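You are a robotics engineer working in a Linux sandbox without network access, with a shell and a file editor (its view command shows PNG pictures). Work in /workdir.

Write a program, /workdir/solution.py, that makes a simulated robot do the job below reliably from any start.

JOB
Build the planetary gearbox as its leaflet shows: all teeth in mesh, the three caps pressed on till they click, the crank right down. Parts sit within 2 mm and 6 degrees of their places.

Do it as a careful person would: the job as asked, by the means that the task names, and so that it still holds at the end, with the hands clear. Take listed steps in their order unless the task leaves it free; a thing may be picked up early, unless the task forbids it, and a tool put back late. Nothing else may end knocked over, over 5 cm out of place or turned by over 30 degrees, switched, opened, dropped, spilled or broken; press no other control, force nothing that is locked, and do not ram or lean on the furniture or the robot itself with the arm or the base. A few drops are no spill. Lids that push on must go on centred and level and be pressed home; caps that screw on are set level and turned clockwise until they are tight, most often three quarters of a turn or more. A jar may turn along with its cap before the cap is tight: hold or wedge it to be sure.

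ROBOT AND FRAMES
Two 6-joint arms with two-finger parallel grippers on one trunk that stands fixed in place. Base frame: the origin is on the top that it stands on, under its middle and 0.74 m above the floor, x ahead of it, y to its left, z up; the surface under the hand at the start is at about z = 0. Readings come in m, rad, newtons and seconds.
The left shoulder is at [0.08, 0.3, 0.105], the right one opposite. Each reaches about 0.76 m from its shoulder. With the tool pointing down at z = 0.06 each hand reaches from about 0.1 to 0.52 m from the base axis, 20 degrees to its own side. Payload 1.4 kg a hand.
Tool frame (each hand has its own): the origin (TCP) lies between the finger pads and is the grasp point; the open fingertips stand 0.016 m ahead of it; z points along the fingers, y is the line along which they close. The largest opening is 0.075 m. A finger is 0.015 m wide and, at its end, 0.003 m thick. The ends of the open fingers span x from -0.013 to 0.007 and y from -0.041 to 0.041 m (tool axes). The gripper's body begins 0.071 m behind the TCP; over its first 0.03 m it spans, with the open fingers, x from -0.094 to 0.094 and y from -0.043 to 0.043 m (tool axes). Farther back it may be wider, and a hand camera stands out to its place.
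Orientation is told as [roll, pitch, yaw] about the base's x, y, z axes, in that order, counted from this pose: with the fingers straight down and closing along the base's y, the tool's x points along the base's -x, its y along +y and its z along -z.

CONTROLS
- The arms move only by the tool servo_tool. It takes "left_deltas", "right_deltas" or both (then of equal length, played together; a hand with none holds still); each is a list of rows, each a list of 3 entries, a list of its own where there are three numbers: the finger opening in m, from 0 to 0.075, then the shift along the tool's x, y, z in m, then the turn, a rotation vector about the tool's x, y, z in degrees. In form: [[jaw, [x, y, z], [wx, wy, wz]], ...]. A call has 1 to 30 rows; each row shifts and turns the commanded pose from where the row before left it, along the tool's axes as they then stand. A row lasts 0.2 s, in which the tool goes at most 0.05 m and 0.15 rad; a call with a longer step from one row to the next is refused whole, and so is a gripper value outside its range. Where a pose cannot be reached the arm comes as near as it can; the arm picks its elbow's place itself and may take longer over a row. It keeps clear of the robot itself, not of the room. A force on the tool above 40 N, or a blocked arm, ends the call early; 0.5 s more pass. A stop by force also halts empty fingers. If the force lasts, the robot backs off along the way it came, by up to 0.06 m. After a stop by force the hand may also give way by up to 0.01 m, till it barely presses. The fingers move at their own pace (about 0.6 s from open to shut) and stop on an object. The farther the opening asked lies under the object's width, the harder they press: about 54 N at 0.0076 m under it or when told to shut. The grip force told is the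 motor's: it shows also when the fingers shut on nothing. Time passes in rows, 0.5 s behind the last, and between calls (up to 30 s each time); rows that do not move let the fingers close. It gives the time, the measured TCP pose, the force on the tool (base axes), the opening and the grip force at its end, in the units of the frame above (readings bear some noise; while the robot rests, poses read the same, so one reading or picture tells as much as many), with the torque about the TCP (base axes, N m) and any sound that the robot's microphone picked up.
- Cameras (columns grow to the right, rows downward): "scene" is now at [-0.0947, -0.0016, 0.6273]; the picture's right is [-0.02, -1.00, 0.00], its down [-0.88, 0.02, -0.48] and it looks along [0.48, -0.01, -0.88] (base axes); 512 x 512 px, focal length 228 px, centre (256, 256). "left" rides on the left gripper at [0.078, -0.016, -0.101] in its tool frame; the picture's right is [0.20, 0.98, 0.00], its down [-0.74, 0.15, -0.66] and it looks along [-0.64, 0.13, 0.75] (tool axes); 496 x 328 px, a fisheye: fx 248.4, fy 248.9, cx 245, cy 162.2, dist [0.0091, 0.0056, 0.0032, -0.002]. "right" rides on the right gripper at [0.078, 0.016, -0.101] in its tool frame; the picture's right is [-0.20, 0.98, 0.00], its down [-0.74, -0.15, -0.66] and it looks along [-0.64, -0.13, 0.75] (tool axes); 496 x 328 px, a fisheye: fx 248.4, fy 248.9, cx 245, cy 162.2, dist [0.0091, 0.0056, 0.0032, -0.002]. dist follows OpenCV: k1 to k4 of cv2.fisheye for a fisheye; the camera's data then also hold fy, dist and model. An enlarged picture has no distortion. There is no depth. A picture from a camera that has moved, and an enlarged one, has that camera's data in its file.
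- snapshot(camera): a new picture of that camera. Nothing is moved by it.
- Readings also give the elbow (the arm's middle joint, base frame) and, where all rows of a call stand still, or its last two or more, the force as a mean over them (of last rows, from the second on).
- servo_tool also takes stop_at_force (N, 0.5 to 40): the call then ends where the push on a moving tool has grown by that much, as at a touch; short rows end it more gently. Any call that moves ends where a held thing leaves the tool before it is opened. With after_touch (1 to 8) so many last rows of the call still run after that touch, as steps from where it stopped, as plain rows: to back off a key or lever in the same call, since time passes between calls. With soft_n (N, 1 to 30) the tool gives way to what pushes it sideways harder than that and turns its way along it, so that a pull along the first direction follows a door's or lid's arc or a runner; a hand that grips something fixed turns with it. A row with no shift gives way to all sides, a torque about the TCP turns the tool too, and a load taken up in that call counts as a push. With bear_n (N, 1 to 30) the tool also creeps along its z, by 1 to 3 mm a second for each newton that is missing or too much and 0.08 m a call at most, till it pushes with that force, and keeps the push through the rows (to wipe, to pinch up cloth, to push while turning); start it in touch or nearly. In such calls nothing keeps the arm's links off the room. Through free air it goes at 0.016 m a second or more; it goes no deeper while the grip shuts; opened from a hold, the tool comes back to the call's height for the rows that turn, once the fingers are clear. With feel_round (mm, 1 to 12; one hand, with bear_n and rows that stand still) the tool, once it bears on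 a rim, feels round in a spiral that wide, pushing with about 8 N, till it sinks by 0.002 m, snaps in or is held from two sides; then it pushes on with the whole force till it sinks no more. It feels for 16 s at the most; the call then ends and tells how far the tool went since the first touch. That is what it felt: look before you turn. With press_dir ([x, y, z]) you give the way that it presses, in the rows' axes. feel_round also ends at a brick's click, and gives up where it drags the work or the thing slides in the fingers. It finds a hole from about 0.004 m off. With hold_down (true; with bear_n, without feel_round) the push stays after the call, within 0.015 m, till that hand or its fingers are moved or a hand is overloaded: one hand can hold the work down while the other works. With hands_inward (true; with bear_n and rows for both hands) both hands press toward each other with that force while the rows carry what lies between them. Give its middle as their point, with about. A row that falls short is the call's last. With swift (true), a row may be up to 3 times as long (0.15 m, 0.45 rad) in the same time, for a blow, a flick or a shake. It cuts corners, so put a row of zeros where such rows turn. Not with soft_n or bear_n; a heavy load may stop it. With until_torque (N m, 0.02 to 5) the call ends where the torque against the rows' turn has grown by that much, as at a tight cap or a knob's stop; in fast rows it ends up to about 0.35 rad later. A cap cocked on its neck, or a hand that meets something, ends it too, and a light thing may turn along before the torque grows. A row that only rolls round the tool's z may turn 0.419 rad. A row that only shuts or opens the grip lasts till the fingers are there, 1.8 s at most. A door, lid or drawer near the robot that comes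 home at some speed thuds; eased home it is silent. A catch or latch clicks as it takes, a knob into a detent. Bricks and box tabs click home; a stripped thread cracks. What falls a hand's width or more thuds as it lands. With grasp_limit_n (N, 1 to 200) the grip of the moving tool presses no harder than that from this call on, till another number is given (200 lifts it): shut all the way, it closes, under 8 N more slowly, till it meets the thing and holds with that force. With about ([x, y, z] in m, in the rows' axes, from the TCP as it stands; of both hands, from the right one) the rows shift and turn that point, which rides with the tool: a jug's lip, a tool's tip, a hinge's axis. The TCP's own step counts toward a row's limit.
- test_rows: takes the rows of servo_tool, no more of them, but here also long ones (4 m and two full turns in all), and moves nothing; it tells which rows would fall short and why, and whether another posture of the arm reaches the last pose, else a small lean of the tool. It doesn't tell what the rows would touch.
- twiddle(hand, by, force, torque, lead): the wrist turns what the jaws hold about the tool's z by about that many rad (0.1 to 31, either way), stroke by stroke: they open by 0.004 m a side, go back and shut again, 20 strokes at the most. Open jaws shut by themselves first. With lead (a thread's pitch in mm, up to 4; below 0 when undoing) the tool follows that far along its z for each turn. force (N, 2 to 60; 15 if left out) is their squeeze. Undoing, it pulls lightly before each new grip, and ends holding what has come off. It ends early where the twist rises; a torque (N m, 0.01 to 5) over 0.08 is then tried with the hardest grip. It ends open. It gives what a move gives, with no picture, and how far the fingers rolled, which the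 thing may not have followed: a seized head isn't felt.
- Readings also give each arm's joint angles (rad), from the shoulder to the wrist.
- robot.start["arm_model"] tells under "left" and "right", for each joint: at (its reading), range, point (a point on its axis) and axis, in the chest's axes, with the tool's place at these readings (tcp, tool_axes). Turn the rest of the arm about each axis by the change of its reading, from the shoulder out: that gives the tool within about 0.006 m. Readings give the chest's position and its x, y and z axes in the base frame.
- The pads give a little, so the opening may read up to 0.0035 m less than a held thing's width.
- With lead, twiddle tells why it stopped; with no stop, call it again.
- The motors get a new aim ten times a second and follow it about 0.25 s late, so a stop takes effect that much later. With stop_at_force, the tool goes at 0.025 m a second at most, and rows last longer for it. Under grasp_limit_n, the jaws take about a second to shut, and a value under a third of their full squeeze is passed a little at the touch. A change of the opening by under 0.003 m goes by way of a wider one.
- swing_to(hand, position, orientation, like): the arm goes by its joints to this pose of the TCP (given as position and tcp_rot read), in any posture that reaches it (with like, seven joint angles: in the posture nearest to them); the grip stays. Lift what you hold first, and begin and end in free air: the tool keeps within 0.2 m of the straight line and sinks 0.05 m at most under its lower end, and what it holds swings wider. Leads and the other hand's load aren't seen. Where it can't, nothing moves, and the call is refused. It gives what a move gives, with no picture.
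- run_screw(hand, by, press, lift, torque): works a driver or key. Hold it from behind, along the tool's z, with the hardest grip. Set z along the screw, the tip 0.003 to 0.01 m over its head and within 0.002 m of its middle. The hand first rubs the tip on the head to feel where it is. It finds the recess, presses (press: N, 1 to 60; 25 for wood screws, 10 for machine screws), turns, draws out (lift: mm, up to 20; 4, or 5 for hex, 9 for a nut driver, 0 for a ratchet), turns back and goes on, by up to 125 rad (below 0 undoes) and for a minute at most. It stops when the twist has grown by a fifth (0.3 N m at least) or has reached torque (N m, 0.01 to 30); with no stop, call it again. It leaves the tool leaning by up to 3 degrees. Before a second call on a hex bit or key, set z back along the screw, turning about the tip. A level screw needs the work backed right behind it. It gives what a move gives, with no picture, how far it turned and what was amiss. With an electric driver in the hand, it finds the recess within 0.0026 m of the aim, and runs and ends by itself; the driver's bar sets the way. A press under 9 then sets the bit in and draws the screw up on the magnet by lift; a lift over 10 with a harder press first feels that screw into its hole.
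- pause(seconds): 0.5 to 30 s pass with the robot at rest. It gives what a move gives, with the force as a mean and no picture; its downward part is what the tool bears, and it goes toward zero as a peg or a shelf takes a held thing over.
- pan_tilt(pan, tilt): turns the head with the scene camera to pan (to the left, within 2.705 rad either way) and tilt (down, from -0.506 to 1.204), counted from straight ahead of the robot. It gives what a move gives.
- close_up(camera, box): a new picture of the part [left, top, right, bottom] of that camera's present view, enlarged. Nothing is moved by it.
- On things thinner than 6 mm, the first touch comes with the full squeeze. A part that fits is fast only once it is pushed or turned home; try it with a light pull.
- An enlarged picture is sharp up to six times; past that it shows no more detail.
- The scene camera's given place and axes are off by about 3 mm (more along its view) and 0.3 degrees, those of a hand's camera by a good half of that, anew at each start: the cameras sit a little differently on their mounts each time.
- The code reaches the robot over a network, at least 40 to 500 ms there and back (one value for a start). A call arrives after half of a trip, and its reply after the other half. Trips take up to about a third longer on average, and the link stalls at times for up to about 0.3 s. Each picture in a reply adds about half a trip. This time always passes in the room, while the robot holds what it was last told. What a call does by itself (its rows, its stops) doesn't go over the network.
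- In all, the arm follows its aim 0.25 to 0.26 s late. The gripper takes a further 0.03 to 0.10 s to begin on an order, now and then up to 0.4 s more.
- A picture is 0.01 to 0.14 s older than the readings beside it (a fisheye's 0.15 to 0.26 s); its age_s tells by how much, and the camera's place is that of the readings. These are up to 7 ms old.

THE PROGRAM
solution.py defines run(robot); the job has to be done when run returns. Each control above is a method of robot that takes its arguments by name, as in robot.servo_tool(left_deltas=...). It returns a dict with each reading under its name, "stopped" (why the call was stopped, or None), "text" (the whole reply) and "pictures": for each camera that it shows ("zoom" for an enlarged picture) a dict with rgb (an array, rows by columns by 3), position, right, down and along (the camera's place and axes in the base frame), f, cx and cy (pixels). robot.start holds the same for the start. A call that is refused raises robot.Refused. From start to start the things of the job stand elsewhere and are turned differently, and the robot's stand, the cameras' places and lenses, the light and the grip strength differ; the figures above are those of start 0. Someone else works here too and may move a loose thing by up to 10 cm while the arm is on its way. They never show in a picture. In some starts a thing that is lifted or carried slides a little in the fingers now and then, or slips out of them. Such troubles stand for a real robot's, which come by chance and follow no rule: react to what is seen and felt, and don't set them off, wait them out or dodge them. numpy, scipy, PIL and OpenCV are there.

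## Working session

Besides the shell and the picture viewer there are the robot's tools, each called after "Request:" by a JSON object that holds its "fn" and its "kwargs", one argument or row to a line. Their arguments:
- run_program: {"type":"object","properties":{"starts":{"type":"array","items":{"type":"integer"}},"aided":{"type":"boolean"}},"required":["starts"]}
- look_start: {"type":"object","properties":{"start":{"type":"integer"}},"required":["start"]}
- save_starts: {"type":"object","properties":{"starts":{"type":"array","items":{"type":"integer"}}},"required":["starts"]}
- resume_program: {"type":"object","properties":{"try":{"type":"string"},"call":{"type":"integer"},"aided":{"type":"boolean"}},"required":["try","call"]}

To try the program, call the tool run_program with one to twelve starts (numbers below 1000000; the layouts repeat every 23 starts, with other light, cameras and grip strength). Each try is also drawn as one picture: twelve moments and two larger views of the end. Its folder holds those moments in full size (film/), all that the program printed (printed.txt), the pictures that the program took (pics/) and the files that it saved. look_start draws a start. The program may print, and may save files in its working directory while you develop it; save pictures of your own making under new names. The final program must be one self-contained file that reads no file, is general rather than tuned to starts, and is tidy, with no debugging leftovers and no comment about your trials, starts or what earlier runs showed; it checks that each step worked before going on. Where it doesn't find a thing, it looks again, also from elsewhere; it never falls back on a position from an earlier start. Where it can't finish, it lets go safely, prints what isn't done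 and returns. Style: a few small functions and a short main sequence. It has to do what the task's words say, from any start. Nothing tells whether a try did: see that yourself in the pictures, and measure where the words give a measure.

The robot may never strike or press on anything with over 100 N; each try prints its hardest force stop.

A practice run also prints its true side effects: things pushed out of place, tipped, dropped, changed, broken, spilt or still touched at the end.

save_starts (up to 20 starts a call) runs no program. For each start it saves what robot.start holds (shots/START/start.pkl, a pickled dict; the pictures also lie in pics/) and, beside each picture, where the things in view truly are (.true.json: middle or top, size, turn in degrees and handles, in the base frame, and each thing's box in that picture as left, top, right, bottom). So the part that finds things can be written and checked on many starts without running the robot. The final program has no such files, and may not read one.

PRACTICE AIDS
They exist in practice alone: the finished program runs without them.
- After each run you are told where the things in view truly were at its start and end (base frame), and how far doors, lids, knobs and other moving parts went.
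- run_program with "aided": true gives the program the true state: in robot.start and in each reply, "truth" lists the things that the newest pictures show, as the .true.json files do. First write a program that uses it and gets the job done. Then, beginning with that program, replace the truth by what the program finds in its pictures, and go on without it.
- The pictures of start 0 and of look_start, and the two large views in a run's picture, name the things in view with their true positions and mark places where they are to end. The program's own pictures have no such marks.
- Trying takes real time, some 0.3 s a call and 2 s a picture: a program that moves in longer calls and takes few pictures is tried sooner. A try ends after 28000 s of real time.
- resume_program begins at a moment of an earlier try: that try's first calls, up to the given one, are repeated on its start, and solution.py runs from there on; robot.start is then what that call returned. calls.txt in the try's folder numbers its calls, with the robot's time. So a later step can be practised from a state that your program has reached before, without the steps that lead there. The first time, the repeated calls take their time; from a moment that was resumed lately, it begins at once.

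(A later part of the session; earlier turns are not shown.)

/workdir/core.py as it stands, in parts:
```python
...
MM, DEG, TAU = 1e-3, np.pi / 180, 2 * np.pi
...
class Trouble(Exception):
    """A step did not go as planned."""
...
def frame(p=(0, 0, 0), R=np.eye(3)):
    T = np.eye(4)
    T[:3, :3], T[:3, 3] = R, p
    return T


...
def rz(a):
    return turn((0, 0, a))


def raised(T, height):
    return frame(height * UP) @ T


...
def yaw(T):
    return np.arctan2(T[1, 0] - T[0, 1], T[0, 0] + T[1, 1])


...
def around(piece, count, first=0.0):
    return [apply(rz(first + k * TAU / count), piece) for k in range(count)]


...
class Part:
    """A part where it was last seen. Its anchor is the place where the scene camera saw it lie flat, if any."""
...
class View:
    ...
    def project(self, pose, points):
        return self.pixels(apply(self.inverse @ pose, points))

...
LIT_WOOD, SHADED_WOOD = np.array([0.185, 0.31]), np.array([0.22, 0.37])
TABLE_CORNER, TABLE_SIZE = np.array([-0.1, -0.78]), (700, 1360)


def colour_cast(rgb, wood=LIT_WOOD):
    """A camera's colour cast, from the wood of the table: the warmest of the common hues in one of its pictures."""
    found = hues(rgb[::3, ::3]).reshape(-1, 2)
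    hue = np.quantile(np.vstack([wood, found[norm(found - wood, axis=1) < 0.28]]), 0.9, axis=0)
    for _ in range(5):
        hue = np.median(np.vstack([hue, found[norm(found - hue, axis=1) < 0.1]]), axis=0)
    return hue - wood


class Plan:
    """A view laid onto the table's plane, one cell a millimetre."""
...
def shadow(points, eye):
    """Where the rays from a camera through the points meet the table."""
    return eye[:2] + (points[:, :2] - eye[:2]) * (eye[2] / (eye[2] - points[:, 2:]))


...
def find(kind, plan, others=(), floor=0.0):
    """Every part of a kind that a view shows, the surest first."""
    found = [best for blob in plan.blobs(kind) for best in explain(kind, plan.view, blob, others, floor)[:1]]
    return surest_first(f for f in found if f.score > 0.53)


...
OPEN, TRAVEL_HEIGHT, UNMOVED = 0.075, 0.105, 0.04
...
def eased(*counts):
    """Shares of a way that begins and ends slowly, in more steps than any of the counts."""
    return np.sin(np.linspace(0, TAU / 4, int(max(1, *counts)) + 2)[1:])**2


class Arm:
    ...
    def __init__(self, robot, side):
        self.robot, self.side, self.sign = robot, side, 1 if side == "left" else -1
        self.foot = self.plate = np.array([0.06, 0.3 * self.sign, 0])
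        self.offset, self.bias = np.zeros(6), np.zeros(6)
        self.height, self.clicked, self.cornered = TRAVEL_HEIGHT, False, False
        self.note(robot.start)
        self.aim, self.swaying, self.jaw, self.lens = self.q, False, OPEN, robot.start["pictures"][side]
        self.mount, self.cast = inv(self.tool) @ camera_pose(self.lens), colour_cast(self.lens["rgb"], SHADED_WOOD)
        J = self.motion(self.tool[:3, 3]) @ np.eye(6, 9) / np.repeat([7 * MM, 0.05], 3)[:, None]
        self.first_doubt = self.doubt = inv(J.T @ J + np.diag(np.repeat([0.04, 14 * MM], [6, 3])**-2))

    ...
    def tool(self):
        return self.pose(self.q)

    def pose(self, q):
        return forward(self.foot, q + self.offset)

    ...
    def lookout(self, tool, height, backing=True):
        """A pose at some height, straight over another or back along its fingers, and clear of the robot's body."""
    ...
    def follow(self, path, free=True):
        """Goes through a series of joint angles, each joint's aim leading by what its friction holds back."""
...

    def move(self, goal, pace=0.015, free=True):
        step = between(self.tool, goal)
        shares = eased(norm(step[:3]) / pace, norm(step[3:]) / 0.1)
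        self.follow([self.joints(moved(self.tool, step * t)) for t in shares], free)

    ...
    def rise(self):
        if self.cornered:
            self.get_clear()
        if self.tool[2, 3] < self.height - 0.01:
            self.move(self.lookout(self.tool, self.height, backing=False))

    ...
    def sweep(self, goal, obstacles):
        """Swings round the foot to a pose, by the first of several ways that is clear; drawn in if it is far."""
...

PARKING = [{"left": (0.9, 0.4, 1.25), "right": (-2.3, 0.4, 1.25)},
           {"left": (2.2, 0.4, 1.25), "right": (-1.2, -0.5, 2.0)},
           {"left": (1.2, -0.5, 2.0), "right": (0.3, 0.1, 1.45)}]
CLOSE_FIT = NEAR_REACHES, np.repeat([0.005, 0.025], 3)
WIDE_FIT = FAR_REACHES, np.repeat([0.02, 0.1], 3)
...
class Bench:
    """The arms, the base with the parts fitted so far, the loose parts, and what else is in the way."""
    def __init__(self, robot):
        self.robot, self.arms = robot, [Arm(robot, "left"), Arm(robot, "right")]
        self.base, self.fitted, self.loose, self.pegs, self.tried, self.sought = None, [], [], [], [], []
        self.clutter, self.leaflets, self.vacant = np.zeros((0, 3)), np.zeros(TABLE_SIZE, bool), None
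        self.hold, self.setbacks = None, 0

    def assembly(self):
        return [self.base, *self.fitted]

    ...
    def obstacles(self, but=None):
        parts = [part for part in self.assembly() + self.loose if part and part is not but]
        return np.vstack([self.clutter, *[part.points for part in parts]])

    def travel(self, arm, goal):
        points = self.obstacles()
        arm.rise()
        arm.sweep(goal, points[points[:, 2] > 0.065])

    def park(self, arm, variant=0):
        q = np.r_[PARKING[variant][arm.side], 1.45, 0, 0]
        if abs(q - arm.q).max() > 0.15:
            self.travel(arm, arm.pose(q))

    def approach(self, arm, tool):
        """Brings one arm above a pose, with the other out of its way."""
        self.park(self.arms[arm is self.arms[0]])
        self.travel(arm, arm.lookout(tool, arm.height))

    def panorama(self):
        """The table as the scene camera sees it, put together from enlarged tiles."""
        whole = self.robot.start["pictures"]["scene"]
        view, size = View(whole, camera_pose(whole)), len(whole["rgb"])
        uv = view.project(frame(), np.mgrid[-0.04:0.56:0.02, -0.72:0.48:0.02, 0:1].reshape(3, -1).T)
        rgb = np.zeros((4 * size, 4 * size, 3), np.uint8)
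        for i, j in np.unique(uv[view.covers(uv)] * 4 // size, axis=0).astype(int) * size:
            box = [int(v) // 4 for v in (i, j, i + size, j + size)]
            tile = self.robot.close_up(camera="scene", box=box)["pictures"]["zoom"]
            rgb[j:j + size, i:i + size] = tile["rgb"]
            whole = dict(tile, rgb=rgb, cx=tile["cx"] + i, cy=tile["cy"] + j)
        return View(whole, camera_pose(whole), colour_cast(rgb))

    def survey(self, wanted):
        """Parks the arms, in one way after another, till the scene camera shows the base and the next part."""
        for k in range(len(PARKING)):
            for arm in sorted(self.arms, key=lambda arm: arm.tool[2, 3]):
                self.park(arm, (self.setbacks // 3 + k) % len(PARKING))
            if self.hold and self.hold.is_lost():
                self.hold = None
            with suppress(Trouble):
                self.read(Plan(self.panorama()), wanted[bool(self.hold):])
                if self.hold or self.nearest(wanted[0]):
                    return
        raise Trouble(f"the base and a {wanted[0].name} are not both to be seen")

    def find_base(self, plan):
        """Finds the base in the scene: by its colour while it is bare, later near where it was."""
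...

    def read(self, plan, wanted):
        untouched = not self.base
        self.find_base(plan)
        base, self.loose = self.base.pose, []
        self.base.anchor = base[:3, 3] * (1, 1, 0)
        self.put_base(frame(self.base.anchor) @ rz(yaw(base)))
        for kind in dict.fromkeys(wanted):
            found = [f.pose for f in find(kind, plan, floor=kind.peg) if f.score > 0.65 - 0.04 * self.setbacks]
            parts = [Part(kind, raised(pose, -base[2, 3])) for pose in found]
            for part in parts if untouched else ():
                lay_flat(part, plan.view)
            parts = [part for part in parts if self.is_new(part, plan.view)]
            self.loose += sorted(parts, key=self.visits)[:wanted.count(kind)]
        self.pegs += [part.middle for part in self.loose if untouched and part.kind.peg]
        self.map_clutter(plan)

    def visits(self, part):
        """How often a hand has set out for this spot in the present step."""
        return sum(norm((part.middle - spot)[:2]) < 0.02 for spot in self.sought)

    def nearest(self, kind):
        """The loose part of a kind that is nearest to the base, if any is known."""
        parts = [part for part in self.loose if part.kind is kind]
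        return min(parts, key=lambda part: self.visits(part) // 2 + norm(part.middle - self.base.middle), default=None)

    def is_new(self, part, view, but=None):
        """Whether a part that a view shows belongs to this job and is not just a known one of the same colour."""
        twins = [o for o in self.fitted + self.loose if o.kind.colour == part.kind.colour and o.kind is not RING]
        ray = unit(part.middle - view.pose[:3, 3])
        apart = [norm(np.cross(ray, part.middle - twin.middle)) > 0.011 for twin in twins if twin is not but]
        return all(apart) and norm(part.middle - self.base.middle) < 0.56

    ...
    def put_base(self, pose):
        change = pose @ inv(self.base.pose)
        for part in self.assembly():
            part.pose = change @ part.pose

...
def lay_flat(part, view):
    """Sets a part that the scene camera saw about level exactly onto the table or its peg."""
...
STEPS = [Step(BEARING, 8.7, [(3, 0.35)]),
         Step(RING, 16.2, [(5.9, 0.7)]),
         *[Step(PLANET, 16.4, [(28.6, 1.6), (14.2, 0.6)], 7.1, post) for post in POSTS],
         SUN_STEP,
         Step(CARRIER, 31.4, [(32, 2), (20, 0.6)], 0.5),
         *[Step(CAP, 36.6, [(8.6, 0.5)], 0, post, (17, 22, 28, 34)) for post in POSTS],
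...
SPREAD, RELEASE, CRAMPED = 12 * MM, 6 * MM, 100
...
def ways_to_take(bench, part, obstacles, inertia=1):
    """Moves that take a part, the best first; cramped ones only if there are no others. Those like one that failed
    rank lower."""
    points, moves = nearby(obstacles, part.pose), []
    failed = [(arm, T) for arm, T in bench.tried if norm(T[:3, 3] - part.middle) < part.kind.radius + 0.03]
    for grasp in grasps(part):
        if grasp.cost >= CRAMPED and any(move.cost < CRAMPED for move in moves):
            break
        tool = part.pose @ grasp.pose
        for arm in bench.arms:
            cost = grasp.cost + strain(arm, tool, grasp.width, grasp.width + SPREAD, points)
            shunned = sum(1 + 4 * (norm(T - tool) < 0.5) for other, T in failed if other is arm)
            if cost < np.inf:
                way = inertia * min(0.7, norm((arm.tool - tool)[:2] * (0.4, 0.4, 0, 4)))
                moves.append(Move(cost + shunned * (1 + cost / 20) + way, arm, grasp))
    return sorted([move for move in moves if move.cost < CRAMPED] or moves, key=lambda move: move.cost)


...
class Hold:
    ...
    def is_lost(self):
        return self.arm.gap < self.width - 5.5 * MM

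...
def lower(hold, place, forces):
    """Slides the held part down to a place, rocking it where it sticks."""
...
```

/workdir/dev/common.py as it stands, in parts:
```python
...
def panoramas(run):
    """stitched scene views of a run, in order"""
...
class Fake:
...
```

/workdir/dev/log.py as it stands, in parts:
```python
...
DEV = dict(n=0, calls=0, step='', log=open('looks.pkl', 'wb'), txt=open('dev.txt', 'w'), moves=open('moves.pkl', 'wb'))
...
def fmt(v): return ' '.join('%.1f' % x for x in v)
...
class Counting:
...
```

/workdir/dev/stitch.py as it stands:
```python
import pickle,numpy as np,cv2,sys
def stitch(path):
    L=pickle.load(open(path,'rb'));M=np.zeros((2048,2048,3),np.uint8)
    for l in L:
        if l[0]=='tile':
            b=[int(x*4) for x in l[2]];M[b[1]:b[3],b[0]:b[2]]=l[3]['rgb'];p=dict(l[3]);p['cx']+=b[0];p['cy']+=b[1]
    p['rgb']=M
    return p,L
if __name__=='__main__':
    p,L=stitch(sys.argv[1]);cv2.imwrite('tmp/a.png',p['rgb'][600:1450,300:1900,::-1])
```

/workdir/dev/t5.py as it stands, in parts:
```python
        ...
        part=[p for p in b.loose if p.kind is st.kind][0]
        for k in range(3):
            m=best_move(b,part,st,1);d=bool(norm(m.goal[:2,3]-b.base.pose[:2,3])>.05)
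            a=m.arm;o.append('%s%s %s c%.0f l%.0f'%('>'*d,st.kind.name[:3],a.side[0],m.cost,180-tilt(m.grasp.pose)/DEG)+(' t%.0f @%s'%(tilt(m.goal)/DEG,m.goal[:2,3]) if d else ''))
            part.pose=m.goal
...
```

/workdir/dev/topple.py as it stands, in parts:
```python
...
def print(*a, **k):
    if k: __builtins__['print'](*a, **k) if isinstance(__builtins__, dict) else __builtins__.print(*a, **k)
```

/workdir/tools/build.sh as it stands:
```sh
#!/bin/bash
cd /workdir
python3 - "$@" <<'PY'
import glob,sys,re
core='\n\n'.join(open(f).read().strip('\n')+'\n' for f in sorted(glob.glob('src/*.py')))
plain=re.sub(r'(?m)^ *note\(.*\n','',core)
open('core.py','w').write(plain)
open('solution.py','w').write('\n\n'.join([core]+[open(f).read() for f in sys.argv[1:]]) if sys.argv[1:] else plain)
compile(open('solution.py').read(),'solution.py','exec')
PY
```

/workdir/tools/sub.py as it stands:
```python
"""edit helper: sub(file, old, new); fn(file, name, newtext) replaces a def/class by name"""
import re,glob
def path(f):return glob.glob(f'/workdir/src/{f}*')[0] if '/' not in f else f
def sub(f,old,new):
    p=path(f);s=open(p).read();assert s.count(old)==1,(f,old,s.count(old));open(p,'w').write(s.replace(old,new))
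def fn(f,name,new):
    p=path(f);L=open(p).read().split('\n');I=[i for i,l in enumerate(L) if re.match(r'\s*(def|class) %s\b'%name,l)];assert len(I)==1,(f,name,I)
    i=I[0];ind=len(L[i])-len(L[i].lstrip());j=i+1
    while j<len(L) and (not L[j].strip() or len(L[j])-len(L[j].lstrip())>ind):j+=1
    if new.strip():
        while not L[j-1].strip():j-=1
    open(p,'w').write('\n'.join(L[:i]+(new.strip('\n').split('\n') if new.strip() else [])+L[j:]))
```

View /workdir/tmp/a.png

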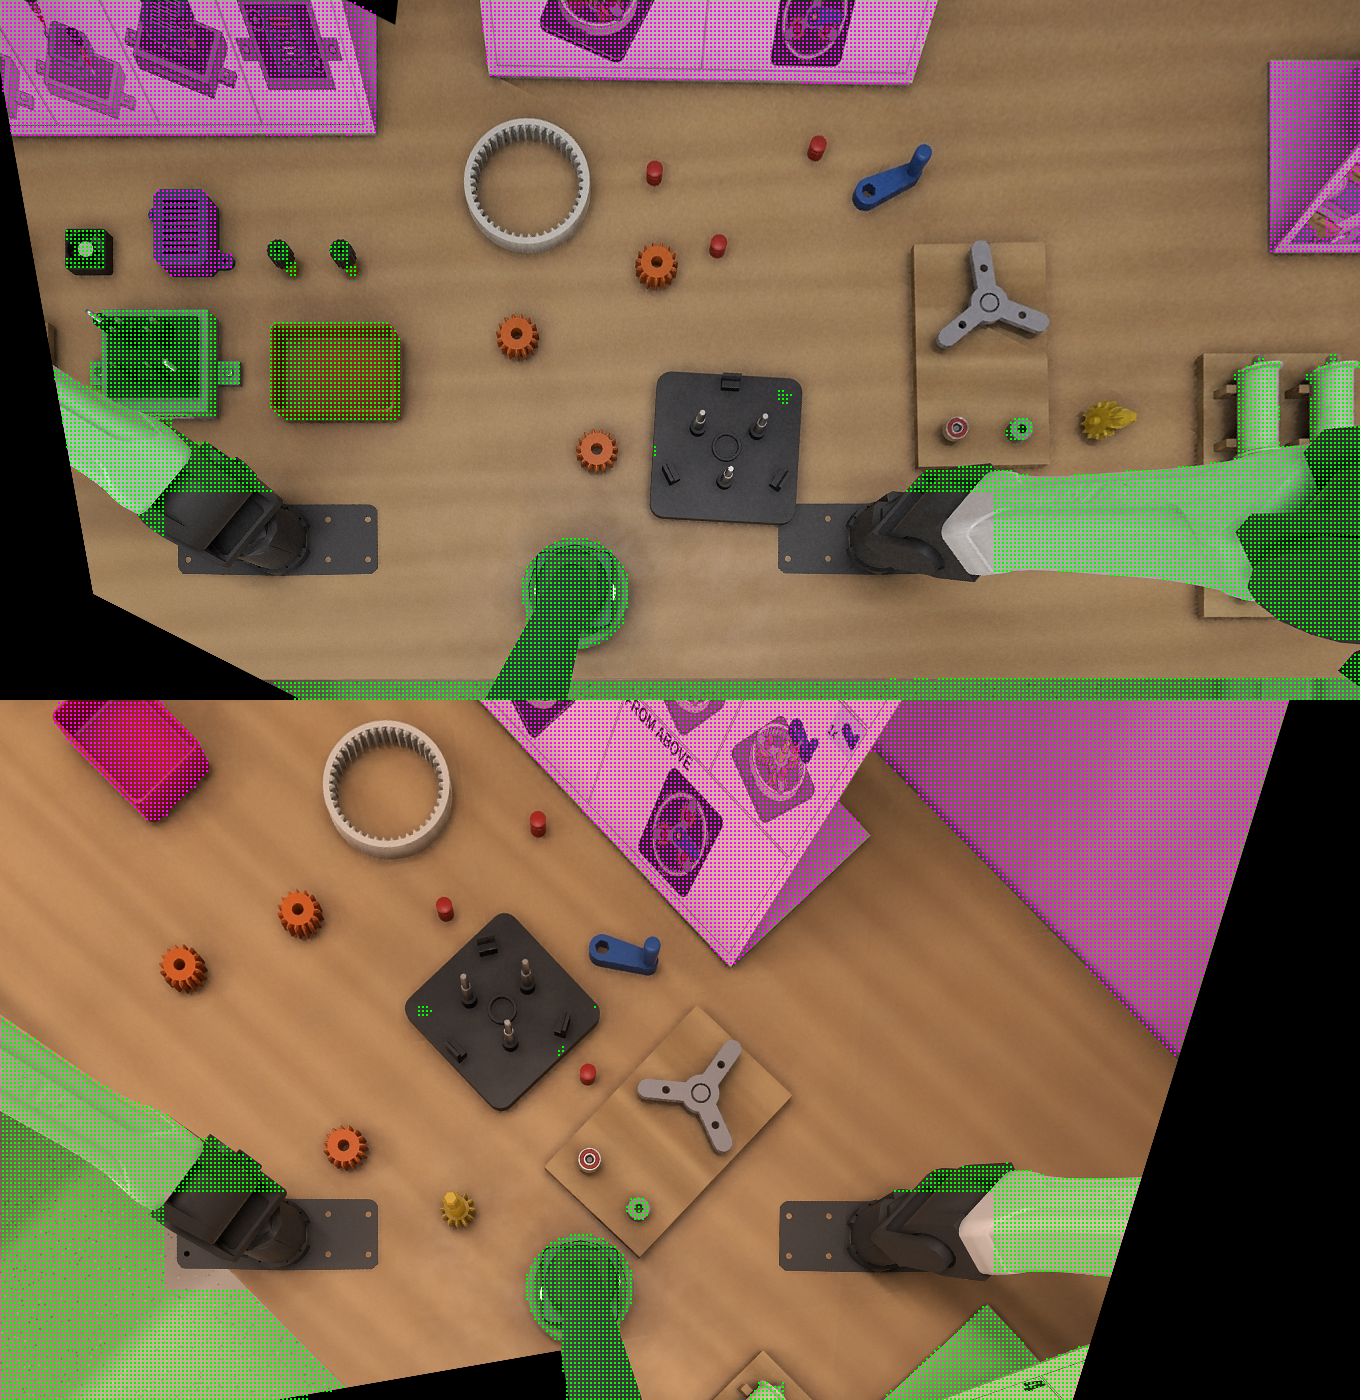

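```bash
cd /workdir && python3 - <<'E'
import sys
sys.path.insert(0,'tools')
from sub import *
sub('60','''PARKING = [{"left": (0.9, 0.4, 1.25), "right": (-2.3, 0.4, 1.25)},
           {"left": (2.2, 0.4, 1.25), "right": (-1.2, -0.5, 2.0)},
           {"left": (1.2, -0.5, 2.0), "right": (0.3, 0.1, 1.45)}]
''','''DRAWN_IN, REARED = np.array([0, -0.05, 1.85, 1.35, 0, 0]), np.array([0, -0.6, 1.6, 0.7, 0, 0])
''')
fn('60','travel','''    def travel(self, arm, goal):
        points = self.obstacles()
        if arm.tool[2, 3] > 0.3:
            arm.bend(DRAWN_IN)
        arm.rise()
        arm.sweep(goal, points[points[:, 2] > 0.065])
''')
fn('60','park','''    def park(self, arm, variant=0):
        """Takes an arm out of the way: reared over its foot, where it began, or swung outward, as it is with a part."""
        loaded = self.hold and self.hold.arm is arm and not self.hold.is_lost()
        q = (REARED, arm.home, np.r_[0.9 * arm.sign, DRAWN_IN[1:]])[2 if loaded else variant % 3]
        if abs(q - arm.q).max() > 0.15:
            self.travel(arm, arm.lookout(arm.pose(DRAWN_IN if q is REARED else q), arm.height))
            if q is REARED:
                arm.bend(q)
''')
sub('60','''        for k in range(len(PARKING)):
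            for arm in sorted(self.arms, key=lambda arm: arm.tool[2, 3]):
                self.park(arm, (self.setbacks // 3 + k) % len(PARKING))''','''        for k in range(3):
            for arm in sorted(self.arms, key=lambda arm: arm.tool[2, 3]):
                self.park(arm, self.setbacks // 3 + k)''')
sub('60','np.mgrid[-0.04:0.56:0.02, -0.72:0.48:0.02, 0:1]','np.mgrid[-0.04:0.58:0.02, -0.72:0.56:0.02, 0:1]')
sub('35','(700, 1360)','(730, 1420)')
sub('60','np.zeros(TABLE_SIZE, bool), None','np.ones(TABLE_SIZE, bool), None')
fn('60','map_clutter','''    def unknown_things(self, plan):
        """The cells of a plan that show neither wood nor a known part."""
        other, eye = np.uint8(plan.seen & ~plan.masks["wood"]), plan.view.pose[:3, 3]
        for part in self.assembly() + self.loose:
            for thickness in (cv2.FILLED, 20):
                cv2.drawContours(other, [cv2.convexHull(cells_at(shadow(part.points, eye))[:, ::-1])], 0, 0, thickness)
        other = cv2.morphologyEx(other, cv2.MORPH_OPEN, np.ones((5, 5)))
        return cv2.morphologyEx(other, cv2.MORPH_CLOSE, np.ones((9, 9)))

    def map_clutter(self, plan):
        """Takes unknown things for obstacles. Those that reach out of the picture ahead are leaflets, which rise from
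        their edges; the others may stand on wood and so be nearer than they seem."""
        other, eye = self.unknown_things(plan), plan.view.pose[:3, 3]
        self.vacant = cv2.distanceTransform(np.uint8(plan.seen & (other == 0)), cv2.DIST_L2, 5) * MM
        ahead = np.pad(other | ~plan.seen, 1, constant_values=1)
        ahead[:cells_at((0.2, 0))[0]] = 0
        self.leaflets &= cv2.floodFill(ahead, None, (0, len(other) + 1), 2)[1][1:-1, 1:-1] * plan.seen == 2
        for i, j in (cells_at(arm.plate[:2]) for arm in self.arms):
            other[i - 48:i + 48, j - 115:j + 115] = 0
        nearer = cv2.getRotationMatrix2D(cells_at(eye[:2])[::-1].tolist(), 0, 1 - 0.03 / eye[2])
        other |= cv2.warpAffine(other * ~self.leaflets, nearer, TABLE_SIZE[::-1])
        heights = np.where(self.leaflets, 2.0 * np.cumsum(self.leaflets, 0), 45 * other)[::4, ::4] * MM
        self.clutter = np.c_[np.argwhere(heights) * 4 * MM + TABLE_CORNER, heights[heights > 0].clip(0, 0.27)]
''')
sub('35','''def colour_cast(rgb''','''def cells_at(places):
    return np.int32((places - TABLE_CORNER) / MM)


def colour_cast(rgb''')
sub('55','''        self.aim, self.swaying, self.jaw, self.lens = self.q, False, OPEN, robot.start["pictures"][side]''','''        self.aim = self.home = self.q
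        self.swaying, self.jaw, self.lens = False, OPEN, robot.start["pictures"][side]''')
sub('55','''    def move(self, goal, pace=0.015, free=True):''','''    def bend(self, q):
        self.follow([self.q + t * (q - self.q) for t in eased(norm(q - self.q) / 0.06)], free=False)

    def move(self, goal, pace=0.015, free=True):''')
sub('70','''    """Moves that take a part, the best first; cramped ones only if there are no others. Those like one that failed
    rank lower."""''','''    """Moves that take a part, the best first; cramped ones only if there are no others. Those like one that failed
    rank lower, and count as cramped if two did."""''')
sub('70','''            shunned = sum(1 + 4 * (norm(T - tool) < 0.5) for other, T in failed if other is arm)
            if cost < np.inf:
''','''            if cost < np.inf:
                alike = [norm(T - tool) < 0.5 for other, T in failed if other is arm]
                shunned = len(alike) + (4, CRAMPED / 2)[int(sum(alike) > 1)] * sum(alike)
''')
E
cat > dev/parks.py <<'E'
def run(robot):
    bench = Bench(Counting(robot))
    for v in (0, 1, 2, 0):
        for arm in bench.arms: bench.park(arm, v)
        print(v, [fmt(a.q * 10) + ' | ' + fmt(a.tool[:3, 3] * 100) for a in bench.arms], bench.arms[1].reply['time'])
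        if DEV.get('shots', 0) < 3: bench.panorama(); DEV['shots'] = DEV.get('shots', 0) + 1
E
tools/build.sh dev/log.py dev/parks.py; awk 'length>120' core.py
```

```text
(no output)
```

Request:
{"fn": "run_program", "kwargs": {
  "starts": [12,19],
  "aided": true
}}

```text
start 12: the program ran to its end; ended at 66 s after 44 calls; force stops 0; side effects: none; picture: runs/043_start12/film.png
truly, at the start (base frame, m): gearbox base middle [0.148, -0.147, 0.023], turned 87.0 degrees; ring gear middle [0.408, 0.049, 0.007], turned 152.0 degrees; planet gear middle [0.328, -0.079, 0.007], turned -110.0 degrees; planet gear middle [0.145, -0.02, 0.007], turned -61.0 degrees; planet gear middle [0.258, 0.059, 0.007], turned 107.0 degrees; sun gear middle [0.173, -0.523, 0.014], turned 144.0 degrees; three-armed carrier middle [0.294, -0.396, 0.022], turned -81.0 degrees; crank middle [0.41, -0.308, 0.017], turned -66.0 degrees; post cap middle [0.349, -0.14, 0.007], turned -110.0 degrees; post cap middle [0.445, -0.238, 0.007], turned -106.0 degrees; post cap middle [0.421, -0.077, 0.007], turned 71.0 degrees; thumb nut middle [0.33, 0.285, 0.015], turned -90.0 degrees; thumb nut middle [0.33, 0.225, 0.015], turned -90.0 degrees; slatted cowl middle [0.36, 0.385, 0.01], turned -90.0 degrees; printhead leaflet middle [0.559, 0.41, 0.133], turned -90.0 degrees; reject tray middle [0.22, 0.235, 0.013], turned -90.0 degrees
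truly, at the end (base frame, m): gearbox base middle [0.148, -0.147, 0.023], turned 87.0 degrees; red-sealed bearing middle [0.161, -0.366, 0.022], turned -89.0 degrees; ring gear middle [0.408, 0.049, 0.007], turned 152.0 degrees; planet gear middle [0.328, -0.079, 0.007], turned -110.0 degrees; planet gear middle [0.145, -0.02, 0.007], turned -61.0 degrees; planet gear middle [0.258, 0.059, 0.007], turned 107.0 degrees; sun gear middle [0.173, -0.523, 0.014], turned 144.0 degrees; three-armed carrier middle [0.294, -0.396, 0.022], turned -81.0 degrees; crank middle [0.41, -0.308, 0.017], turned -66.0 degrees; post cap middle [0.421, -0.077, 0.007], turned 71.0 degrees; thumb nut middle [0.33, 0.285, 0.015], turned -90.0 degrees; thumb nut middle [0.33, 0.225, 0.015], turned -90.0 degrees; printhead leaflet middle [0.559, 0.41, 0.133], turned -90.0 degrees; slatted cowl middle [0.36, 0.385, 0.01], turned -90.0 degrees; reject tray middle [0.22, 0.235, 0.013], turned -90.0 degrees; gearbox parts board middle [0.239, -0.399, 0.012], turned -89.0 degrees
0 ['0.0 -6.0 16.0 7.0 -0.0 0.1 | 33.5 30.0 43.2', '0.0 -6.1 16.0 7.0 -0.0 0.0 | 33.3 -30.0 43.5'] 12.9
1 ['-0.1 4.4 13.3 13.8 -0.0 0.1 | 39.8 29.6 11.5', '0.1 4.4 13.0 14.1 0.0 -0.1 | 39.7 -29.7 12.1'] 29.9
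2 ['9.0 -0.4 18.5 13.5 0.1 -0.0 | 19.2 46.9 13.1', '-9.0 -0.4 18.4 13.5 -0.0 0.0 | 19.3 -46.9 13.1'] 43.7
0 ['0.0 -6.1 15.9 7.1 0.0 0.0 | 33.4 30.1 43.3', '0.0 -6.1 15.9 7.1 0.0 0.0 | 33.3 -30.0 43.4'] 65.6

start 19: the program crashed; ended at 53 s after 43 calls; force stops 0; side effects: none; picture: runs/043_start19/film.png
truly, at the start (base frame, m): gearbox base middle [0.278, 0.076, 0.023], turned -136.0 degrees; red-sealed bearing middle [0.127, -0.009, 0.022], turned -133.0 degrees; ring gear middle [0.495, 0.189, 0.007], turned -7.0 degrees; planet gear middle [0.143, 0.23, 0.007], turned 9.0 degrees; planet gear middle [0.372, 0.275, 0.007], turned -91.0 degrees; planet gear middle [0.318, 0.389, 0.007], turned -58.0 degrees; sun gear middle [0.081, 0.119, 0.027], turned -30.0 degrees; three-armed carrier middle [0.202, -0.124, 0.022], turned -125.0 degrees; crank middle [0.335, -0.043, 0.017], turned -105.0 degrees; post cap middle [0.379, 0.133, 0.007], turned 66.0 degrees; post cap middle [0.463, 0.042, 0.007], turned -100.0 degrees; post cap middle [0.217, -0.008, 0.007], turned -122.0 degrees; reject tray middle [0.534, 0.435, 0.013], turned -135.0 degrees; thumb nut middle [0.605, 0.35, 0.015], turned -135.0 degrees; gearbox parts board middle [0.161, -0.088, 0.012], turned -133.0 degrees; thumb nut middle [0.647, 0.392, 0.015], turned -135.0 degrees
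truly, at the end (base frame, m): gearbox base middle [0.278, 0.076, 0.023], turned -136.0 degrees; red-sealed bearing middle [0.127, -0.009, 0.022], turned -133.0 degrees; ring gear middle [0.495, 0.189, 0.007], turned -7.0 degrees; planet gear middle [0.143, 0.23, 0.007], turned 9.0 degrees; planet gear middle [0.372, 0.275, 0.007], turned -91.0 degrees; planet gear middle [0.318, 0.389, 0.007], turned -58.0 degrees; sun gear middle [0.081, 0.119, 0.027], turned -30.0 degrees; three-armed carrier middle [0.202, -0.124, 0.022], turned -125.0 degrees; crank middle [0.335, -0.043, 0.017], turned -105.0 degrees; post cap middle [0.379, 0.133, 0.007], turned 66.0 degrees; post cap middle [0.463, 0.042, 0.007], turned -100.0 degrees; post cap middle [0.217, -0.008, 0.007], turned -122.0 degrees; reel stand leaflet middle [-0.114, -0.522, 0.133], turned -135.0 degrees; gearbox parts board middle [0.161, -0.088, 0.012], turned -133.0 degrees; reel roller middle [-0.126, -0.157, 0.03], turned -135.0 degrees; reel roller middle [-0.175, -0.206, 0.03], turned -135.0 degrees
0 ['-0.0 -6.2 16.1 7.1 0.1 -0.0 | 33.2 30.0 43.0', '0.0 -6.1 16.0 7.0 -0.0 -0.0 | 33.4 -29.9 43.2'] 12.0
1 ['-0.1 4.4 13.2 14.1 -0.1 0.1 | 39.4 29.4 12.0', '0.1 0.9 17.4 13.4 0.0 -0.1 | 30.6 -29.6 12.5'] 26.6
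2 ['8.9 -0.4 18.4 13.6 0.1 0.1 | 19.3 46.6 13.2', '-9.0 -0.8 18.6 14.0 -0.1 0.1 | 18.2 -45.6 13.8'] 38.5
Traceback (most recent call last):
  File "solution.py", line 1692, in run
    for arm in bench.arms: bench.park(arm, v)
                           ~~~~~~~~~~^^^^^^^^
  File "solution.py", line 862, in park
    self.travel(arm, arm.lookout(arm.pose(DRAWN_IN if q is REARED else q), arm.height))
    ~~~~~~~~~~~^^^^^^^^^^^^^^^^^^^^^^^^^^^^^^^^^^^^^^^^^^^^^^^^^^^^^^^^^^^^^^^^^^^^^^^^
  File "solution.py", line 855, in travel
    arm.sweep(goal, points[points[:, 2] > 0.065])
    ~~~~~~~~~^^^^^^^^^^^^^^^^^^^^^^^^^^^^^^^^^^^^
  File "solution.py", line 770, in sweep
    self.follow(min(options, key=lambda option: option[0])[1])
    ~~~~~~~~~~~^^^^^^^^^^^^^^^^^^^^^^^^^^^^^^^^^^^^^^^^^^^^^^^
  File "solution.py", line 677, in follow
    self.play([*(path + self.bias + way * lag), path[-1] + self.bias + way[-1] * lag])
    ~~~~~~~~~^^^^^^^^^^^^^^^^^^^^^^^^^^^^^^^^^^^^^^^^^^^^^^^^^^^^^^^^^^^^^^^^^^^^^^^^^
  File "solution.py", line 670, in play
    raise Trouble(f"the {self.side} arm stopped: {self.reply['stopped'] or 'out of reach'}")
<run_path>.Trouble: the right arm stopped: stopped in row 7 (right hand): the arm was blocked; the commanded pose is now the measured one
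```

```bash
cd /workdir && export OMP_NUM_THREADS=1 OPENBLAS_NUM_THREADS=1; cat > dev/t51.py <<'E'
from common import *
ims=[]
for a in sys.argv[1:]:
    run,k=a.split(':')
    V=panoramas(run)[int(k)];b=Bench(Fake(0));p=Plan(V);b.read(p,[s.kind for s in STEPS])
    print(a,[p.kind.name[:4] for p in b.loose])
    g=np.dstack([*(np.indices(TABLE_SIZE)*MM+TABLE_CORNER[:,None,None]),np.zeros(TABLE_SIZE)]).reshape(-1,3)
    im=cv2.remap(V.rgb.astype(np.uint8),V.project(frame(),g).reshape(*TABLE_SIZE,2).astype(np.float32),None,1)
    for x,y,z in b.clutter:
        i,j=((np.array([x,y])-TABLE_CORNER)/MM).round().astype(int);im[i:i+2,j:j+2]=(0,255,0) if abs(z-.045)<1e-4 else (255,0,255)
    ims.append(cv2.resize(im[::-1,::-1],None,fx=.5,fy=.5,interpolation=cv2.INTER_AREA))
cv2.imwrite('tmp/a.png',np.vstack([np.hstack(ims[k:k+2]) for k in range(0,len(ims),2)])[...,::-1])
E
python3 dev/t51.py 043_start12:0 043_start12:1 043_start19:0 043_start19:1
```

```text
043_start12:0 ['bear', 'ring', 'plan', 'plan', 'plan', 'sun ', 'carr', 'cap', 'cap', 'cap', 'cran']
043_start12:1 ['ring', 'plan', 'plan', 'plan', 'sun ', 'cap', 'cap', 'cap', 'cran']
043_start19:0 ['bear', 'ring', 'plan', 'plan', 'plan', 'sun ', 'carr', 'cap', 'cap', 'cap', 'cran']
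043_start19:1 ['bear', 'ring', 'plan', 'plan', 'plan', 'sun ', 'carr', 'cap', 'cap', 'cap', 'cran']
```

View /workdir/tmp/a.png

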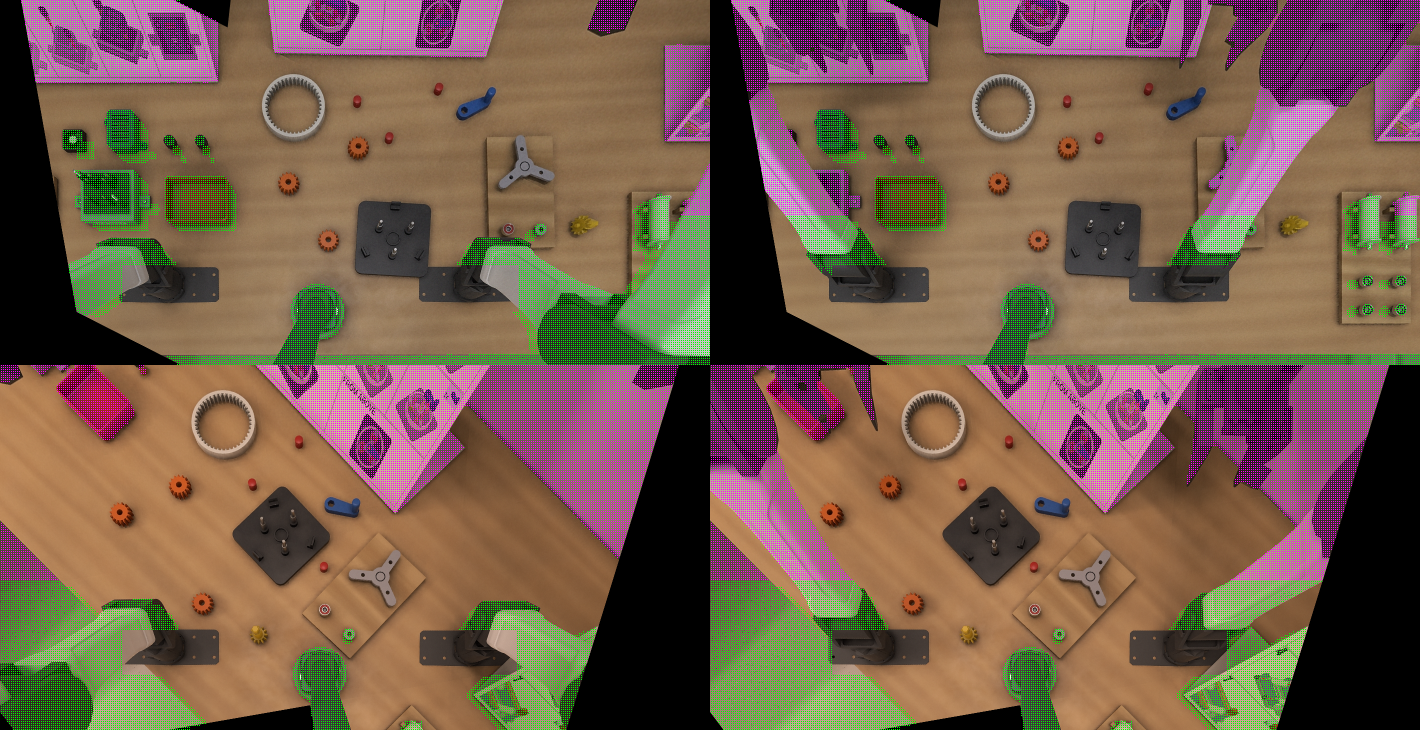

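```bash
cd /workdir && python3 - <<'E'
import sys
sys.path.insert(0,'tools')
from sub import *
sub('60','''DRAWN_IN, REARED = np.array([0, -0.05, 1.85, 1.35, 0, 0]), np.array([0, -0.6, 1.6, 0.7, 0, 0])
''','''DRAWN_IN, REARED = np.array([0, -0.05, 1.85, 1.35, 0, 0]), np.array([0, -0.6, 1.6, 0.7, 0, 0])
ABOVE_LEAFLETS = 0.3
''')
fn('60','travel','''    def travel(self, arm, tool):
        """Brings an arm above a pose, round whatever is tall."""
        points = self.obstacles()
        if arm.tool[2, 3] > ABOVE_LEAFLETS:
            arm.bend(REARED, DRAWN_IN)
        arm.rise()
        arm.sweep(arm.lookout(tool, arm.height), points[points[:, 2] > 0.065])
''')
fn('60','park','''    def park(self, arm, variant=0):
        """Takes an arm out of the way: reared over its foot, turned round up there, or back where it began.
        One that still holds a part is only drawn in."""
        if arm.tool[2, 3] < ABOVE_LEAFLETS:
            self.travel(arm, arm.pose(DRAWN_IN))
        if self.hold and self.hold.arm is arm:
            if not self.hold.is_lost():
                return
            self.hold = None
        q = (REARED, np.array([2.3 * arm.sign, 0.1, 0.6, 1.45, 0, 0]), arm.home)[variant % 3]
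        if q is arm.home:
            self.travel(arm, arm.pose(q))
        elif norm(q - arm.q) > 0.2:
            arm.bend(REARED, q)
''')
fn('60','approach','''    def approach(self, arm, tool):
        self.park(self.arms[arm is self.arms[0]])
        self.travel(arm, tool)
''')
fn('60','survey','''    def survey(self, wanted):
        """Parks the arms, in one way after another, till the scene camera shows the base and the next part."""
        for k in range(3):
            for arm in sorted(self.arms, key=lambda arm: arm.tool[2, 3]):
                self.park(arm, self.setbacks // 3 + k)
            with suppress(Trouble):
                self.read(Plan(self.panorama()), wanted)
                if self.hold or self.nearest(wanted[0]):
                    return
        raise Trouble(f"the base and a {wanted[0].name} are not both to be seen")
''')
fn('60','read','''    def read(self, plan, wanted):
        """Takes in the base and, unless a loaded arm is in the picture, the wanted parts and the clutter."""
        self.find_base(plan)
        base, untouched = self.base.pose, not self.sought and not self.fitted
        self.base.anchor = base[:3, 3] * (1, 1, 0)
        self.put_base(frame(self.base.anchor) @ rz(yaw(base)))
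        if self.hold:
            return
        self.loose = []
        for kind in dict.fromkeys(wanted):
            found = [f.pose for f in find(kind, plan, floor=kind.peg) if f.score > 0.65 - 0.04 * self.setbacks]
            parts = [Part(kind, raised(pose, -base[2, 3])) for pose in found]
            for part in parts if untouched else ():
                lay_flat(part, plan.view)
            parts = [part for part in parts if self.is_new(part, plan.view)]
            self.loose += sorted(parts, key=self.visits)[:wanted.count(kind)]
        self.pegs += [part.middle for part in self.loose if untouched and part.kind.peg]
        self.map_clutter(plan)
''')
sub('60','''        for i, j in (cells_at(arm.plate[:2]) for arm in self.arms):
            other[i - 48:i + 48, j - 115:j + 115] = 0
''','''        for arm in self.arms:
            blank(other, shadow(arm.plate + SHOULDER_OUTLINE, eye))
''')
sub('60','''            for thickness in (cv2.FILLED, 20):
                cv2.drawContours(other, [cv2.convexHull(cells_at(shadow(part.points, eye))[:, ::-1])], 0, 0, thickness)
''','''            blank(other, shadow(part.points, eye))
''')
sub('35','''def colour_cast(rgb''','''def blank(mask, places):
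    """Clears a mask between some places on the table and a little beyond them."""
    for thickness in (cv2.FILLED, 20):
        cv2.drawContours(mask, [cv2.convexHull(cells_at(places)[:, ::-1])], 0, 0, thickness)


def colour_cast(rgb''')
sub('60','''ABOVE_LEAFLETS = 0.3
''','''ABOVE_LEAFLETS = 0.3
SHOULDER_OUTLINE = np.vstack([around((0.055, 0, 0.15), 12), *[(x, y, 0) for x in (-0.04, 0.04) for y in (-0.1, 0.1)]])
''')
fn('55','bend','''    def bend(self, *stations):
        """Goes by the joints through some postures."""
        legs = zip([self.q, *stations], stations)
        self.follow([a + t * (b - a) for a, b in legs for t in eased(norm(b - a) / 0.08)], free=False)
''')
E
grep -n "def around" -A4 src/10_geometry.py; grep -n "travel(\|park(" src/*.py
tools/build.sh dev/log.py dev/parks.py; awk 'length>120' core.py
```

```text
src/60_bench.py:32:    def travel(self, arm, tool):
src/60_bench.py:40:    def park(self, arm, variant=0):
src/60_bench.py:44:            self.travel(arm, arm.pose(DRAWN_IN))
src/60_bench.py:51:            self.travel(arm, arm.pose(q))
src/60_bench.py:56:        self.park(self.arms[arm is self.arms[0]])
src/60_bench.py:57:        self.travel(arm, tool)
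src/60_bench.py:76:                self.park(arm, self.setbacks // 3 + k)
src/90_main.py:46:            bench.park(arm)
```

Request:
{"fn": "run_program", "kwargs": {
  "starts": [12,19],
  "aided": true
}}

```text
start 12: the program ran to its end; ended at 84 s after 48 calls; force stops 0; side effects: none; picture: runs/044_start12/film.png
truly, at the start (base frame, m): gearbox base middle [0.148, -0.147, 0.023], turned 87.0 degrees; ring gear middle [0.408, 0.049, 0.007], turned 152.0 degrees; planet gear middle [0.328, -0.079, 0.007], turned -110.0 degrees; planet gear middle [0.145, -0.02, 0.007], turned -61.0 degrees; planet gear middle [0.258, 0.059, 0.007], turned 107.0 degrees; sun gear middle [0.173, -0.523, 0.014], turned 144.0 degrees; three-armed carrier middle [0.294, -0.396, 0.022], turned -81.0 degrees; crank middle [0.41, -0.308, 0.017], turned -66.0 degrees; post cap middle [0.349, -0.14, 0.007], turned -110.0 degrees; post cap middle [0.445, -0.238, 0.007], turned -106.0 degrees; post cap middle [0.421, -0.077, 0.007], turned 71.0 degrees; thumb nut middle [0.33, 0.285, 0.015], turned -90.0 degrees; thumb nut middle [0.33, 0.225, 0.015], turned -90.0 degrees; slatted cowl middle [0.36, 0.385, 0.01], turned -90.0 degrees; printhead leaflet middle [0.559, 0.41, 0.133], turned -90.0 degrees; reject tray middle [0.22, 0.235, 0.013], turned -90.0 degrees
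truly, at the end (base frame, m): gearbox base middle [0.148, -0.147, 0.023], turned 87.0 degrees; red-sealed bearing middle [0.161, -0.366, 0.022], turned -89.0 degrees; ring gear middle [0.408, 0.049, 0.007], turned 152.0 degrees; planet gear middle [0.328, -0.079, 0.007], turned -110.0 degrees; planet gear middle [0.145, -0.02, 0.007], turned -61.0 degrees; planet gear middle [0.258, 0.059, 0.007], turned 107.0 degrees; sun gear middle [0.173, -0.523, 0.014], turned 144.0 degrees; three-armed carrier middle [0.294, -0.396, 0.022], turned -81.0 degrees; crank middle [0.41, -0.308, 0.017], turned -66.0 degrees; post cap middle [0.421, -0.077, 0.007], turned 71.0 degrees; thumb nut middle [0.33, 0.285, 0.015], turned -90.0 degrees; thumb nut middle [0.33, 0.225, 0.015], turned -90.0 degrees; printhead leaflet middle [0.559, 0.41, 0.133], turned -90.0 degrees; slatted cowl middle [0.36, 0.385, 0.01], turned -90.0 degrees; reject tray middle [0.22, 0.235, 0.013], turned -90.0 degrees; gearbox parts board middle [0.239, -0.399, 0.012], turned -89.0 degrees
0 ['0.0 -6.1 16.0 7.0 -0.0 0.1 | 33.5 30.0 43.1', '0.0 -6.1 16.0 7.1 -0.0 0.0 | 33.4 -30.0 43.2'] 13.7
1 ['23.0 1.0 6.0 14.5 0.1 0.0 | -16.4 55.1 42.6', '-22.9 1.1 5.9 14.5 -0.1 -0.0 | -16.3 -55.1 42.6'] 35.1
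2 ['-0.1 4.4 13.3 13.9 -0.1 0.1 | 39.7 29.5 11.5', '0.1 4.5 12.9 14.2 0.1 -0.1 | 39.8 -29.4 12.1'] 67.0
0 ['-0.1 -6.0 16.0 7.0 0.1 0.0 | 33.6 29.9 42.9', '0.0 -6.1 16.0 7.0 -0.0 0.0 | 33.3 -30.0 43.3'] 84.3

start 19: the program ran to its end; ended at 78 s after 48 calls; force stops 0; side effects: none; picture: runs/044_start19/film.png
truly, at the start (base frame, m): gearbox base middle [0.278, 0.076, 0.023], turned -136.0 degrees; red-sealed bearing middle [0.127, -0.009, 0.022], turned -133.0 degrees; ring gear middle [0.495, 0.189, 0.007], turned -7.0 degrees; planet gear middle [0.143, 0.23, 0.007], turned 9.0 degrees; planet gear middle [0.372, 0.275, 0.007], turned -91.0 degrees; planet gear middle [0.318, 0.389, 0.007], turned -58.0 degrees; sun gear middle [0.081, 0.119, 0.027], turned -30.0 degrees; three-armed carrier middle [0.202, -0.124, 0.022], turned -125.0 degrees; crank middle [0.335, -0.043, 0.017], turned -105.0 degrees; post cap middle [0.379, 0.133, 0.007], turned 66.0 degrees; post cap middle [0.463, 0.042, 0.007], turned -100.0 degrees; post cap middle [0.217, -0.008, 0.007], turned -122.0 degrees; reject tray middle [0.534, 0.435, 0.013], turned -135.0 degrees; thumb nut middle [0.605, 0.35, 0.015], turned -135.0 degrees; gearbox parts board middle [0.161, -0.088, 0.012], turned -133.0 degrees; thumb nut middle [0.647, 0.392, 0.015], turned -135.0 degrees
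truly, at the end (base frame, m): gearbox base middle [0.278, 0.076, 0.023], turned -136.0 degrees; red-sealed bearing middle [0.127, -0.009, 0.022], turned -133.0 degrees; ring gear middle [0.495, 0.189, 0.007], turned -7.0 degrees; planet gear middle [0.143, 0.23, 0.007], turned 9.0 degrees; planet gear middle [0.372, 0.275, 0.007], turned -91.0 degrees; planet gear middle [0.318, 0.389, 0.007], turned -58.0 degrees; sun gear middle [0.081, 0.119, 0.027], turned -30.0 degrees; three-armed carrier middle [0.202, -0.124, 0.022], turned -125.0 degrees; crank middle [0.335, -0.043, 0.017], turned -105.0 degrees; post cap middle [0.379, 0.133, 0.007], turned 66.0 degrees; post cap middle [0.463, 0.042, 0.007], turned -100.0 degrees; post cap middle [0.217, -0.008, 0.007], turned -122.0 degrees
0 ['-0.0 -6.1 16.1 7.1 0.0 -0.1 | 33.3 30.1 42.9', '0.0 -6.1 16.0 7.0 0.0 -0.0 | 33.3 -29.9 43.4'] 13.0
1 ['23.0 1.0 6.0 14.4 0.0 -0.0 | -16.3 55.1 42.8', '-23.0 1.1 5.8 14.6 0.0 -0.1 | -16.3 -55.1 42.6'] 33.0
2 ['-0.0 4.3 13.3 14.0 -0.1 -0.0 | 39.4 29.9 11.8', '0.1 0.9 17.4 13.4 0.1 -0.1 | 30.5 -29.5 12.4'] 62.7
0 ['0.2 -6.1 16.0 7.1 -0.1 -0.0 | 33.4 30.3 43.0', '0.1 -6.1 15.9 7.1 -0.1 -0.0 | 33.3 -29.9 43.3'] 78.0
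```

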